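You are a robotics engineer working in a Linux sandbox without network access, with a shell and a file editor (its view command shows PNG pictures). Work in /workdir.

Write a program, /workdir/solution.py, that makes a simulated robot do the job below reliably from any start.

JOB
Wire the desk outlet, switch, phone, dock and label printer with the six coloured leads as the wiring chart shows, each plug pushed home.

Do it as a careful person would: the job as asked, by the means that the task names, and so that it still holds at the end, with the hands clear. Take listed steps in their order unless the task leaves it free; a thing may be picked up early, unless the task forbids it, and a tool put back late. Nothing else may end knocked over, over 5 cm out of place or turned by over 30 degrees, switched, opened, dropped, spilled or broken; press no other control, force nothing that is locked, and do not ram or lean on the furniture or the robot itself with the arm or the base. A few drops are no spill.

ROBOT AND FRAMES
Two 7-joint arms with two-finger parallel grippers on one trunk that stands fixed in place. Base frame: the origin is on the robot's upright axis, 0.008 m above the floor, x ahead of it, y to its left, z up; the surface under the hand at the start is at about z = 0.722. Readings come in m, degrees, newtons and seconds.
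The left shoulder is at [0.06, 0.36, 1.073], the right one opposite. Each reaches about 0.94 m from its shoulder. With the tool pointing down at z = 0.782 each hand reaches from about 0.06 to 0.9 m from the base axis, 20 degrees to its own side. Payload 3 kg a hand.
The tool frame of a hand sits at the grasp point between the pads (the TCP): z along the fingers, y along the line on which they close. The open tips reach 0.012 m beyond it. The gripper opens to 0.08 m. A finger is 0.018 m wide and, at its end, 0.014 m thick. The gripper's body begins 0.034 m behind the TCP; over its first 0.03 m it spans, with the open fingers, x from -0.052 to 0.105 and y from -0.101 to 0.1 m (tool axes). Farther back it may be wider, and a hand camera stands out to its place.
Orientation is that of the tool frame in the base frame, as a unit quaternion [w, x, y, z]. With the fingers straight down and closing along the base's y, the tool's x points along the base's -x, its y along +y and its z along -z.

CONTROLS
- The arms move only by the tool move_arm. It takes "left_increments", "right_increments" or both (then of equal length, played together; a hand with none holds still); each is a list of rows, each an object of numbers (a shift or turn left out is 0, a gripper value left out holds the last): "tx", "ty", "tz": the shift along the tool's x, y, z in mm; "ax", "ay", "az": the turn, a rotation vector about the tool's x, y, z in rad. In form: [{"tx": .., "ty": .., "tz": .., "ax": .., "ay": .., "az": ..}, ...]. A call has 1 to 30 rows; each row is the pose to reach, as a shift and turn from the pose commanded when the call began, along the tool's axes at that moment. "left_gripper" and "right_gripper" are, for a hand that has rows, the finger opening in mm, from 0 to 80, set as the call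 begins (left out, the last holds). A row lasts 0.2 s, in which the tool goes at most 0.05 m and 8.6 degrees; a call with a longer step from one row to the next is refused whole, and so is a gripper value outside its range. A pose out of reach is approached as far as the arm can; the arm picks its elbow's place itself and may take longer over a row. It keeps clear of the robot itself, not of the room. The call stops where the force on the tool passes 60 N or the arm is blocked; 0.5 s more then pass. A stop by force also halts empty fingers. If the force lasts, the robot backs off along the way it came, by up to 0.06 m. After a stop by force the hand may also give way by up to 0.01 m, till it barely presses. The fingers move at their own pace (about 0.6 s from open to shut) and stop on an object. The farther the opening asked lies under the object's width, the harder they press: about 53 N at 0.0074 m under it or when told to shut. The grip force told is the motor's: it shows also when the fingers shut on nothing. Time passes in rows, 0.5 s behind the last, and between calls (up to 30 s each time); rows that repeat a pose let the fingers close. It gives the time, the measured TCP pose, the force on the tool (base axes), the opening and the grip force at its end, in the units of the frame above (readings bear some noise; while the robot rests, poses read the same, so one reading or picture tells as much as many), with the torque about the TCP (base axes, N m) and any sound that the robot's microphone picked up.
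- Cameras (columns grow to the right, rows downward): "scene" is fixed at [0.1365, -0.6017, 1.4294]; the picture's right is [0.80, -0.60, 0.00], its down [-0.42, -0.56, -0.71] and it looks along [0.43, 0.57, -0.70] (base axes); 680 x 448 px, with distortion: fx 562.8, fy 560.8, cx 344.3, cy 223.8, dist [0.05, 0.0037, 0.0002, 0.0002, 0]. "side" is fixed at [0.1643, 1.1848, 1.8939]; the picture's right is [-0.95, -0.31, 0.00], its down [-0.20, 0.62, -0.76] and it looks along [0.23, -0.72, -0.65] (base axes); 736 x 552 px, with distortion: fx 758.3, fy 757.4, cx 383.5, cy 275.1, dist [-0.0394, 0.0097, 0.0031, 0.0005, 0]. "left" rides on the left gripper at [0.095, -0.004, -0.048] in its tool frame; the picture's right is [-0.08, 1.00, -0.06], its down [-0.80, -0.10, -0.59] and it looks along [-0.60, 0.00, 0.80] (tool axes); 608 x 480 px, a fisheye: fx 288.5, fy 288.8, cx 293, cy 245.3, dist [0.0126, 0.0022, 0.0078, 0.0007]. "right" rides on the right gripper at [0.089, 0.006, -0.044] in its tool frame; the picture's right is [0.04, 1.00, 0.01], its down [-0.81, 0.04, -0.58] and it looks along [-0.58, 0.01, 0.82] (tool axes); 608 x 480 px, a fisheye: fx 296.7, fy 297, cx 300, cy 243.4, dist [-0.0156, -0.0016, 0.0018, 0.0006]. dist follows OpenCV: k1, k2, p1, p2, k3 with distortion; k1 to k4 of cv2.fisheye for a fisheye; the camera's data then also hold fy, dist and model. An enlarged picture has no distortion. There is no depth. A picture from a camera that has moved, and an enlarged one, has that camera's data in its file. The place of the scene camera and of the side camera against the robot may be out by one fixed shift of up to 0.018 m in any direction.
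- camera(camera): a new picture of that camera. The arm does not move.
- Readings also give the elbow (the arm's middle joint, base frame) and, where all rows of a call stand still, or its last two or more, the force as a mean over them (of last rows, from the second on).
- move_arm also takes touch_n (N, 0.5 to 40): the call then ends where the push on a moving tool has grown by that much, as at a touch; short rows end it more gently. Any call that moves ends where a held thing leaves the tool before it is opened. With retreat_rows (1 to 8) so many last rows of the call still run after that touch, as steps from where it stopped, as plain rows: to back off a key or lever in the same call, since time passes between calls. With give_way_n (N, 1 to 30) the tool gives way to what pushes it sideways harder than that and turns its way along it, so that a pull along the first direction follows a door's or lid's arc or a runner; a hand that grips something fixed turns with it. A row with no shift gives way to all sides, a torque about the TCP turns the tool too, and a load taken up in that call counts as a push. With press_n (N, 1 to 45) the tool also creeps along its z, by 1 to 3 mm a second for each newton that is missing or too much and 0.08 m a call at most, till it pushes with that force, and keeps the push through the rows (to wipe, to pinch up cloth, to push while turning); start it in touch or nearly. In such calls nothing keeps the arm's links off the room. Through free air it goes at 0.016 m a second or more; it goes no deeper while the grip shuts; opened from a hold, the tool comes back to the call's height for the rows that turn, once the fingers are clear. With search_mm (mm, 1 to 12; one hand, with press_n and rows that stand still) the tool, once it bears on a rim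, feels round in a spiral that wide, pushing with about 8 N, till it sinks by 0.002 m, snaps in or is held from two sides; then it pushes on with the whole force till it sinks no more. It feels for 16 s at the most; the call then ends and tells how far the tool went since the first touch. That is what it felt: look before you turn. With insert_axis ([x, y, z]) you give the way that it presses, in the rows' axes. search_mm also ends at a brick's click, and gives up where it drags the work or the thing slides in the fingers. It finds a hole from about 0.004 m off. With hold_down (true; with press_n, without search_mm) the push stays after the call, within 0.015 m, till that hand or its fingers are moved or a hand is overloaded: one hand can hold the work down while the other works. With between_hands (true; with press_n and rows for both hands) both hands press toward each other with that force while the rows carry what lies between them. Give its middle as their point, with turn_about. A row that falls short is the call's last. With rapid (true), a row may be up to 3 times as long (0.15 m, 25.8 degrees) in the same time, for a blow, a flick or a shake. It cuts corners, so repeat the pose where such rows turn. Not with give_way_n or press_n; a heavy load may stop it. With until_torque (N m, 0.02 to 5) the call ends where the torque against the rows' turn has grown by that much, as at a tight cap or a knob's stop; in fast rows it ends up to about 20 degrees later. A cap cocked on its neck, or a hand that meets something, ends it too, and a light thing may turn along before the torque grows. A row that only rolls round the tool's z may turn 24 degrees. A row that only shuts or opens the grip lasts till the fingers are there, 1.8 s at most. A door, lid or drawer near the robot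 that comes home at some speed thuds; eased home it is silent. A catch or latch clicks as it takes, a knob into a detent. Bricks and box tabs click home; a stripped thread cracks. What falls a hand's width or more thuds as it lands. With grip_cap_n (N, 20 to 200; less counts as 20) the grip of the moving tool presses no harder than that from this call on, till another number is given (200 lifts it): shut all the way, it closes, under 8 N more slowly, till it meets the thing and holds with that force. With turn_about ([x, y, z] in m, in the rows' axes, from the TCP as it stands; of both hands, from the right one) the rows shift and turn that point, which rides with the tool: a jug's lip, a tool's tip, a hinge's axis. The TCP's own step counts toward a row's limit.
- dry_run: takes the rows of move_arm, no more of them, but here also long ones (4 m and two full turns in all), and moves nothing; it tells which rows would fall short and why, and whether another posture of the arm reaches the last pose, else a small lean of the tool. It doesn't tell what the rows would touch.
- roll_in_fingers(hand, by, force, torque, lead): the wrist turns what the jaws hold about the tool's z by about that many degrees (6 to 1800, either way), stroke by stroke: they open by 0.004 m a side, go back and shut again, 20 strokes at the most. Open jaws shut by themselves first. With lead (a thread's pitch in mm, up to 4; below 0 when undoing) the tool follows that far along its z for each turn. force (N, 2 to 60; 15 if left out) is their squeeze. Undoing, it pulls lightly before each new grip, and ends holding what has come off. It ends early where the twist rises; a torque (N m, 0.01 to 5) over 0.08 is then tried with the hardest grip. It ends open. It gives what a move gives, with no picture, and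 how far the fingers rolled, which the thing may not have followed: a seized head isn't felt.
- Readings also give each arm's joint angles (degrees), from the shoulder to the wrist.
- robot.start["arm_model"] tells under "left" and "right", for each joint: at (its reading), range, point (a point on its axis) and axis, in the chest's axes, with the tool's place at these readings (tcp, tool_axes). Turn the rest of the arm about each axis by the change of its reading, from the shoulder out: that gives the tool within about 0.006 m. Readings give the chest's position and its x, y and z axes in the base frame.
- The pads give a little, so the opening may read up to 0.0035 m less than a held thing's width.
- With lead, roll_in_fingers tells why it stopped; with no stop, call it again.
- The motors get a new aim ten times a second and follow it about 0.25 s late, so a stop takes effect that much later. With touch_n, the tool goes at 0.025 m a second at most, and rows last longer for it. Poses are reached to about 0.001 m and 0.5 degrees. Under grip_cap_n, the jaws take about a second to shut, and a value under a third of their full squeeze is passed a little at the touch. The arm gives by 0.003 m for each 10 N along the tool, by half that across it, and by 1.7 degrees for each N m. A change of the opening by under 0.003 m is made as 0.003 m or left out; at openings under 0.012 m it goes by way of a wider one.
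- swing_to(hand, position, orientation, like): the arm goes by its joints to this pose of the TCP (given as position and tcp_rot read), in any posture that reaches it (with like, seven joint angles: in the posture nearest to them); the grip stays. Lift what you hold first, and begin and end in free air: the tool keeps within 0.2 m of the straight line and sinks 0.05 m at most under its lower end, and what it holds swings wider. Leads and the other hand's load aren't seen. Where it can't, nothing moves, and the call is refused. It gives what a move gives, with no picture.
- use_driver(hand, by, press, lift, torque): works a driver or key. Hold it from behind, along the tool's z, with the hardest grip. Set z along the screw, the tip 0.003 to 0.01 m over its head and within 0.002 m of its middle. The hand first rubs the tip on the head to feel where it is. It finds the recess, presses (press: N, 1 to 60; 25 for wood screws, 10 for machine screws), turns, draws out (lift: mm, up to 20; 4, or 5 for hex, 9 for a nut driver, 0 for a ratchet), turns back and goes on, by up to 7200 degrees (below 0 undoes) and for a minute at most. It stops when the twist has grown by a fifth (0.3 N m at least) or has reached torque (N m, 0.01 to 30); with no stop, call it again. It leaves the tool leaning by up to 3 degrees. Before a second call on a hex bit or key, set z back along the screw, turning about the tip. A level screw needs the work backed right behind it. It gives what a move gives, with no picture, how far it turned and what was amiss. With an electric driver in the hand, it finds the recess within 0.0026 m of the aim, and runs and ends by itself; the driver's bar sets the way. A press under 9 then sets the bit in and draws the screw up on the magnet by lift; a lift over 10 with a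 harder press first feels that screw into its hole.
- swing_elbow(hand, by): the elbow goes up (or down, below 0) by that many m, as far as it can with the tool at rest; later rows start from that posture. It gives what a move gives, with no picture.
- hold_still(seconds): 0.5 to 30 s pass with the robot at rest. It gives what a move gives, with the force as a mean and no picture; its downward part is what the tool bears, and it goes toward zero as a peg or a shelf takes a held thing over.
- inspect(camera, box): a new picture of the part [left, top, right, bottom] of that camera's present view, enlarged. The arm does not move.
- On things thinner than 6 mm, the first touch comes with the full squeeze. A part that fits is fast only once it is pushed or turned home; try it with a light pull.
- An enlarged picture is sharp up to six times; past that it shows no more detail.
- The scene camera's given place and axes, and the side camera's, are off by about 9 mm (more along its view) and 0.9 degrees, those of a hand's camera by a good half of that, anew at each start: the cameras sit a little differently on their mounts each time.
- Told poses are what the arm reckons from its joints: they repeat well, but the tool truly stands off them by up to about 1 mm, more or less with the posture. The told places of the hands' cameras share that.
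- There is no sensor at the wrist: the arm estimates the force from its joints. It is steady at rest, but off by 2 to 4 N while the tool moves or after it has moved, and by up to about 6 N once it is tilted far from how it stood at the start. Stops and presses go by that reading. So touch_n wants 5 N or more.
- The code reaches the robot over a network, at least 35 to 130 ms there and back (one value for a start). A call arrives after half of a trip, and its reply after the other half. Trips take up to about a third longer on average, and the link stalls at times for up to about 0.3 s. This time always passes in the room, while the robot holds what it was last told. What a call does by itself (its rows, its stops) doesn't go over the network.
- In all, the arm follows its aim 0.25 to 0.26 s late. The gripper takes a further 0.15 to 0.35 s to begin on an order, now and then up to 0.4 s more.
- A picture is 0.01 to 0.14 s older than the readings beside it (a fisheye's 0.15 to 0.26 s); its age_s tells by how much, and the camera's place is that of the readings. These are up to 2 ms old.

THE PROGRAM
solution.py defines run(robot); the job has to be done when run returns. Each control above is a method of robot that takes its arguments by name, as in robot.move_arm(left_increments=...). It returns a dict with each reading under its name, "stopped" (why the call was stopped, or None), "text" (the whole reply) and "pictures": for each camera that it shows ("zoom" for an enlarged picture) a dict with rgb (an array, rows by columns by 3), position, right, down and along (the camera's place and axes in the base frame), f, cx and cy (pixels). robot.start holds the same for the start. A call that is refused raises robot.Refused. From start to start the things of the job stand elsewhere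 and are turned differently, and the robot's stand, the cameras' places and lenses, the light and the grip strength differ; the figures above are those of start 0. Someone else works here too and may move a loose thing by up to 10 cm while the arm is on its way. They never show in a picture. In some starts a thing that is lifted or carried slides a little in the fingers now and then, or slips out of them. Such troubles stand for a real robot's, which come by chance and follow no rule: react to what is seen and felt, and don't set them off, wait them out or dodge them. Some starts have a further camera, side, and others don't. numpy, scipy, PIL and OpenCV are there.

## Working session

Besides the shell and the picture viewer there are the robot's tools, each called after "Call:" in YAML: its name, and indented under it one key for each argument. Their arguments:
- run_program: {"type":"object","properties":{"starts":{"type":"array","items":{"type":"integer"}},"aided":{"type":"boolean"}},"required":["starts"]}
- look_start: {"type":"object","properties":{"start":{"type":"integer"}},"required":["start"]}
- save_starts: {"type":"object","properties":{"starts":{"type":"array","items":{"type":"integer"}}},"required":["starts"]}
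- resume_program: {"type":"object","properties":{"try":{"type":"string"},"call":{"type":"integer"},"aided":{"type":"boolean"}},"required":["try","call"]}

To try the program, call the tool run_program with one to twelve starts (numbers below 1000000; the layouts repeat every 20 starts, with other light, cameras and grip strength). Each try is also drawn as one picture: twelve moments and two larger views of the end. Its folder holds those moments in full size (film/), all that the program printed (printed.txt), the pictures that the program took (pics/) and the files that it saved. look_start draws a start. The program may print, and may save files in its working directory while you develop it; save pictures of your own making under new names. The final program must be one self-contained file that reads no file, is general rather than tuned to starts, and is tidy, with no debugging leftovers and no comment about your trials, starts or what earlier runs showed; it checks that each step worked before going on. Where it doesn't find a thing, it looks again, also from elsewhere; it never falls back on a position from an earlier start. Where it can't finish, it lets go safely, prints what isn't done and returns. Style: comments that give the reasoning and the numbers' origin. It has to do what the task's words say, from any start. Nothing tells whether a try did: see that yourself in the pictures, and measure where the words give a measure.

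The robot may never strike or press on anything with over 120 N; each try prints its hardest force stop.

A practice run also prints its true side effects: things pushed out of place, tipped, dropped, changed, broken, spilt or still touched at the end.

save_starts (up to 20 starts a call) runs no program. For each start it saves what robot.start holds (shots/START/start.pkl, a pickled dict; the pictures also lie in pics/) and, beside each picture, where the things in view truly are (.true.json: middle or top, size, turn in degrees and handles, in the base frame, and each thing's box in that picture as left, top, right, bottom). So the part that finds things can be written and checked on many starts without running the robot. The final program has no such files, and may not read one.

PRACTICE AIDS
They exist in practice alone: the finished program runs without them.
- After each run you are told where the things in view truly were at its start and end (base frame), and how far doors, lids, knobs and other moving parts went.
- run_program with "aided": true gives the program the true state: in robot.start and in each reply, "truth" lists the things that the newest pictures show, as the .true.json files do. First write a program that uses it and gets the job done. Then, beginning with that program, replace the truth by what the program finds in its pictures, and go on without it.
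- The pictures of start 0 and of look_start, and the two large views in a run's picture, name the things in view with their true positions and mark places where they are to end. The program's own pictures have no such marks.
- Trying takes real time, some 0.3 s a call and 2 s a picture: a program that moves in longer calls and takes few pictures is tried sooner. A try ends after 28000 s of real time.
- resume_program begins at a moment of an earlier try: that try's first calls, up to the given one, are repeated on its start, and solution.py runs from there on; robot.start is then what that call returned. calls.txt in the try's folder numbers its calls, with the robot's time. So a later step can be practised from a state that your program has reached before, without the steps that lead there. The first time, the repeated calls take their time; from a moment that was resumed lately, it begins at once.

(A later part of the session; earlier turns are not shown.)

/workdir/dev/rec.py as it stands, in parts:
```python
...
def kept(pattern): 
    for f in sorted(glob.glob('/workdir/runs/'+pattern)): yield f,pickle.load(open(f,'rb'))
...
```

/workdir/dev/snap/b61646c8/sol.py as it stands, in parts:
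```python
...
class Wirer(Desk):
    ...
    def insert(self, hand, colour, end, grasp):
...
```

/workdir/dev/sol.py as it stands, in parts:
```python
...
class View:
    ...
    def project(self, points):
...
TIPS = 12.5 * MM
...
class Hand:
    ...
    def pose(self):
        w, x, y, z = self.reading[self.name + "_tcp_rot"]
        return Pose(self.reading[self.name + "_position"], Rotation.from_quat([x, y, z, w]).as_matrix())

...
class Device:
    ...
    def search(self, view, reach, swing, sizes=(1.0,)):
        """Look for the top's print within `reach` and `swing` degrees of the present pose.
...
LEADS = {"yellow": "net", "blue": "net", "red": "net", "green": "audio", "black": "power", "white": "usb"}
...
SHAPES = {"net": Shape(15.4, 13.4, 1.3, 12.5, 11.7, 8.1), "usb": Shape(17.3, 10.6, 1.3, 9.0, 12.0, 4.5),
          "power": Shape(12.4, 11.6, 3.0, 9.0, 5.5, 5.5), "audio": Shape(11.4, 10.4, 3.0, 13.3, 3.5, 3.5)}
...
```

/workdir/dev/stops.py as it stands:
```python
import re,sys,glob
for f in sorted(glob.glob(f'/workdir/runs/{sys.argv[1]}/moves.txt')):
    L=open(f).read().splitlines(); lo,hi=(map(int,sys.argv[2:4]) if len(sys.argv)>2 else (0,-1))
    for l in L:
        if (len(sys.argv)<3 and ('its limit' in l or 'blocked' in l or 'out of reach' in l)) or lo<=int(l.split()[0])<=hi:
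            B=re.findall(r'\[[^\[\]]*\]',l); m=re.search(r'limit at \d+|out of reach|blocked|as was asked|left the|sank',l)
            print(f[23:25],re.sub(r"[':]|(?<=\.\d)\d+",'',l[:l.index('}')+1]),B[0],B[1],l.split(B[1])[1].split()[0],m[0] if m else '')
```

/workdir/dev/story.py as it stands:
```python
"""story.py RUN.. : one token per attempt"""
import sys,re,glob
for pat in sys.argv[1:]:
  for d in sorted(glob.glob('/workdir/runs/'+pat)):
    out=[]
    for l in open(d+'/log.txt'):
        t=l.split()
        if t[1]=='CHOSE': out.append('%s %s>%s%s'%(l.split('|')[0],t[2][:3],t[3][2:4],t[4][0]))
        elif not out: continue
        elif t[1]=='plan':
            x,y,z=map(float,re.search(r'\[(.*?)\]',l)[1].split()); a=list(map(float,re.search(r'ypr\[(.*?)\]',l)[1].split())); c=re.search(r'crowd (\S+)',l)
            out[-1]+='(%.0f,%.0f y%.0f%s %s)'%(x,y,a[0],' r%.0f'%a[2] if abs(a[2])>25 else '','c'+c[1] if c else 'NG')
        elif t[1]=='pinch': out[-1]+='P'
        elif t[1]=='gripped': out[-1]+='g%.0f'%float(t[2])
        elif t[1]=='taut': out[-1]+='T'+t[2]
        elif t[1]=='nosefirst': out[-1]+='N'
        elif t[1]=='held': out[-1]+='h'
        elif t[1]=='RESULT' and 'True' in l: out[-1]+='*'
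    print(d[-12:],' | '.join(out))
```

View /workdir/v/a.png

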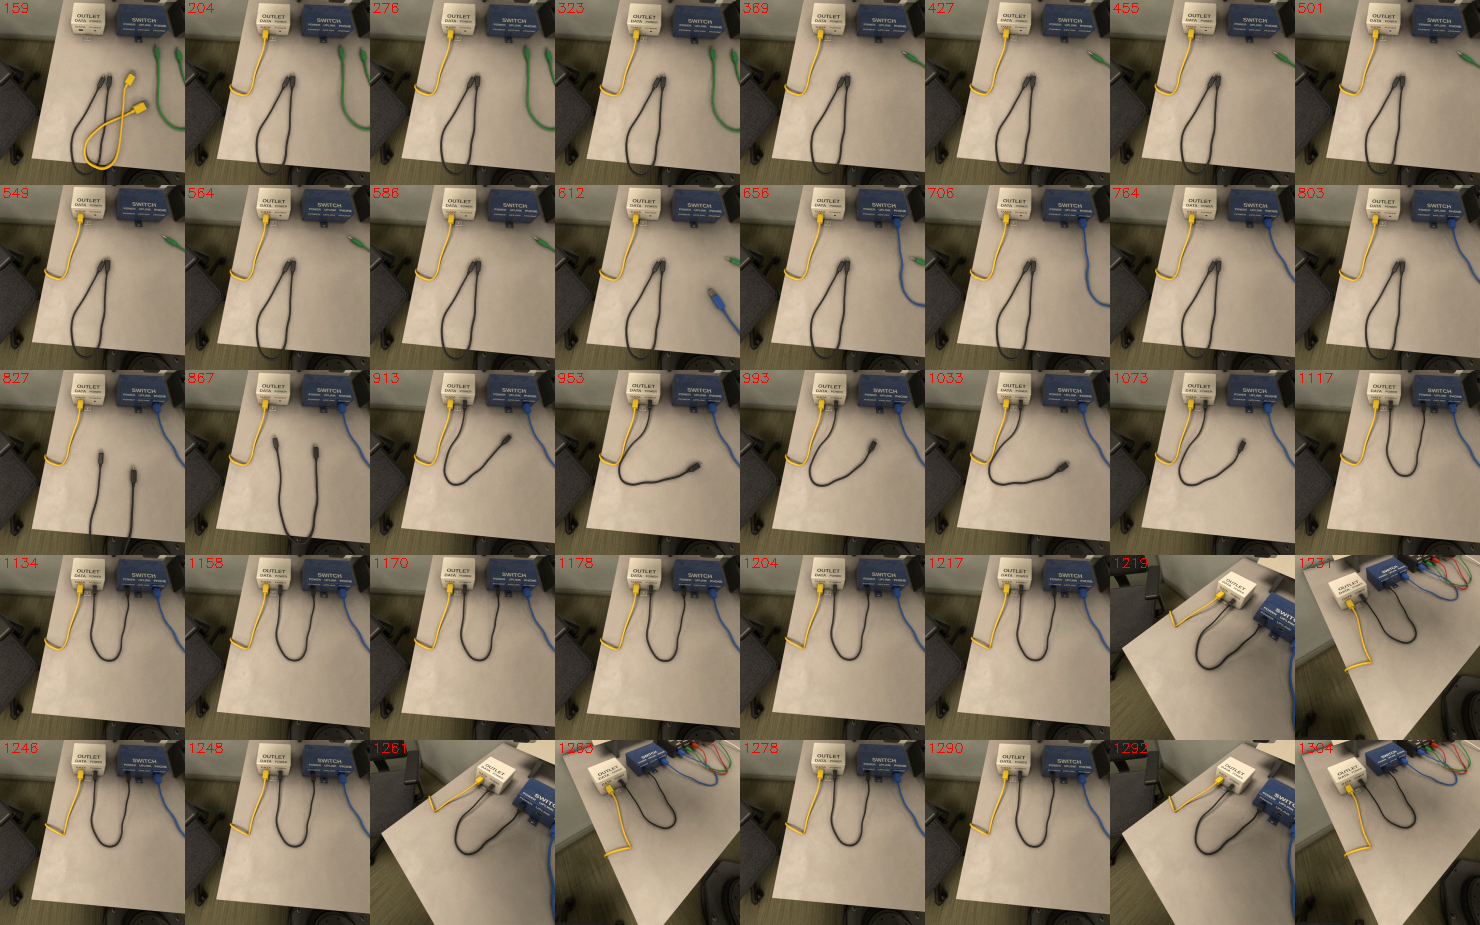

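```bash
cd /workdir
python3 - <<'E' 2>&1 | tail -20
import sys; sys.path.insert(0,'/workdir/dev')
import sol,rec,pickle,glob,re,collections; from sol import *; from rec import *
S=collections.defaultdict(list); N=collections.Counter()
for d in sorted(glob.glob('runs/02[136]_*')+glob.glob('runs/03[05]_*')):
    for l in open(d+'/log.txt'):
        t=l.split()
        if t[1]=='CHOSE': kind=LEADS[t[2]]
        if t[1] in('push','search'): v=list(map(float,re.search(r'\[(.*?)\]',l)[1].split()))
        if t[1]=='push' and t[2]=='10': N[kind]+=1; p=v
        if t[1]=='search': S[kind].append((p[0],v[0],d[-3:]))
for k in N:
    bad=[s for s in S[k] if -s[1]>SHAPES[k].nose-2]
    print(k,'pushes',N[k],'searches',len(S[k]),'first gap pct',np.percentile([s[0] for s in S[k]] or [0],[10,50,90]),'failed',len(bad),[(b[0],b[2]) for b in bad][:14])
L=[l for l in open('runs/035_start229/log.txt') if ' pinch ' in l]
ims=[]
for l in [L[i] for i in (1,2,4,7)]:
    n=int(re.search(r'#(\d+)',l)[1]); k=next(kept(f'035_start229/keep/{n:03d}_*'))[1]; pinch=k['pinch']
    st=[x for m in range(n-3,n) for f,x in kept(f'035_start229/keep/{m:03d}_study*')]
    for v in (st[0]['views'][0],st[-1]['views'][0] if len(st)>1 else st[0]['views'][1]):
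        im=v.rgb[...,::-1].copy()
        for s in k['cord']: cv2.circle(im,v.project(s.p).astype(int),3,(0,255,255),-1)
        for sd in(-1,1):
            o=pinch.opening/2
            cv2.polylines(im,[v.project(pinch.pose([[x,sd*y,TIPS] for x,y in((-.009,o),(.009,o),(.009,o+.014),(-.009,o+.014))])).astype(np.int32)],True,(255,0,255),2)
        ims.append(cv2.resize(im,(300,300),interpolation=cv2.INTER_AREA)[::-1,::-1])
cv2.imwrite('v/a.png',np.vstack([np.hstack(ims[0::2]),np.hstack(ims[1::2])]))
E
python3 dev/stops.py 035_start229 733 768 2>&1 | grep "touch_n\|gripper 0" | cut -c1-130
```

```text
usb pushes 88 searches 23 first gap pct [-8.62 -6.9  -6.52] failed 0 []
net pushes 249 searches 28 first gap pct [-12.14 -11.25  -9.3 ] failed 0 []
power pushes 90 searches 39 first gap pct [-8.82 -8.1  -7.28] failed 7 [(-7.8, 't72'), (-7.8, '116'), (-8.1, '237'), (-8.1, '237'), (-7.9, '237'), (-7.9, '237'), (-8.4, '237')]
audio pushes 82 searches 27 first gap pct [-13.14 -10.9   -9.62] failed 0 []
22 735 right 17 {touch_n 10.0} [0.5203, -0.1056, 0.7862] [-2.2, -1.6, 0.2] 0.0138 
22 736 right 13 {touch_n 9.0} [0.52, -0.1057, 0.7464] [-2.6, -1.0, 2.5] 0.0138 
22 737 right 3 {right_gripper 0.0} [0.5201, -0.1058, 0.7465] [-2.5, -1.3, 2.6] 0.0029 
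22 738 right 8 {touch_n 10.0} [0.5129, -0.1042, 0.7502] [0.1, -5.8, 0.4] 0.0026 as was asked
22 739 right 22 {touch_n 12.0} [0.5099, -0.1068, 0.7514] [2.8, -3.7, 1.7] 0.0026 as was asked
22 740 right 3 {touch_n 12.0} [0.5151, -0.1054, 0.744] [-2.5, -3.8, 2.2] 0.0026 
22 742 right 5 {touch_n 10.0} [0.5143, -0.1056, 0.7885] [-3.6, -0.8, -0.7] 0.0125 
22 743 right 7 {touch_n 8.0} [0.5144, -0.1056, 0.8557] [-3.2, -3.0, -2.1] 0.0125 
22 759 right 18 {touch_n 10.0} [0.5172, -0.1063, 0.7837] [-4.0, -1.5, 2.5] 0.0138 
22 760 right 13 {touch_n 9.0} [0.5175, -0.1062, 0.7439] [-2.2, -1.1, 0.8] 0.0138 
22 761 right 3 {right_gripper 0.0} [0.5178, -0.1062, 0.7441] [-1.4, -1.4, 0.5] 0.0031 
22 762 right 8 {touch_n 10.0} [0.5157, -0.1063, 0.746] [2.4, -0.6, 2.5] 0.0031 as was asked
22 763 right 22 {touch_n 12.0} [0.5147, -0.1082, 0.7487] [1.3, -2.5, 2.0] 0.0031 as was asked
22 764 right 2 {touch_n 12.0} [0.5164, -0.1072, 0.7454] [-1.9, -0.8, 0.4] 0.0031 
22 766 right 5 {touch_n 10.0} [0.5153, -0.1073, 0.7894] [-2.5, -1.7, -2.0] 0.0133 
22 767 right 7 {touch_n 8.0} [0.5149, -0.1071, 0.8554] [-3.0, -2.7, -0.5] 0.0133 
```

View /workdir/v/a.png

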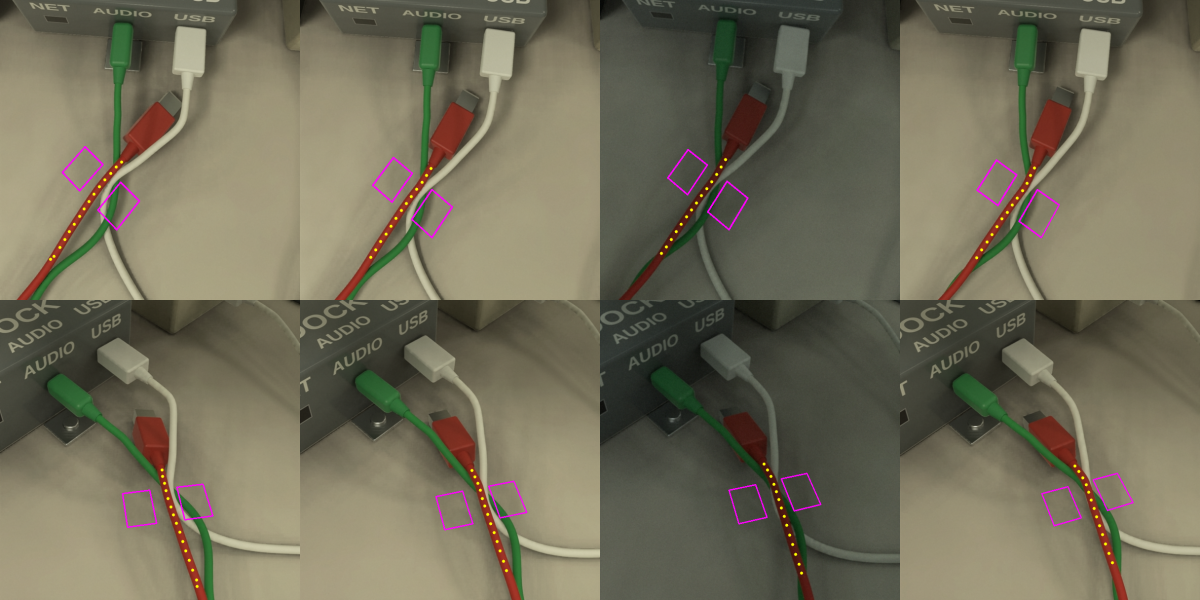

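```bash
cd /workdir && wc -l src/*.py && cat dev/build.sh && cat dev/resume.sh
```

```text
  341 src/a_base.py
  219 src/b_devices.py
   42 src/c_chart.py
  298 src/d_plugs.py
  169 src/g_grasp.py
  176 src/m_survey.py
  550 src/n_wiring.py
 1795 total
#!/bin/bash
# build.sh            -> final single file solution.py (trace lines stripped)
# build.sh main.py    -> dev solution.py importing a snapshot of sol.py + rec.py, with main.py's run()
cd /workdir; (cat src/*.py; printf '\n\ndef trace(*args, **kept):\n    pass\n') > dev/sol.py
python3 -c "import ast;ast.parse(open('dev/sol.py').read())" || exit 1
if [ -n "$1" ]; then
  h=$(cat dev/sol.py dev/rec.py | md5sum | cut -c1-8); mkdir -p dev/snap/$h; cp dev/sol.py dev/rec.py dev/snap/$h/
  (echo "import sys; sys.path.insert(0,'/workdir/dev/snap/$h')"; echo "import sol, rec; from sol import *; from rec import *"; cat "$1") > solution.py
else cat src/*.py | grep -v '^ *trace(' > solution.py; python3 -c "import ast;ast.parse(open('solution.py').read())"; fi
#!/bin/bash
# resume.sh RUN CALL [max results] [keep setbacks 0/1] -> dev solution.py for resume_program
cat > /workdir/dev/m_resume.py <<P
def run(robot):
    w=restore(robot,'$1',$2,${3:-99})
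    if not ${4:-0}: w.setbacks=[]
    try: w.wire()
    except Stuck as e: print('STUCK',e)
    print('home',sum(map(w.is_home,w.colours)))
P
/workdir/dev/build.sh dev/m_resume.py
```

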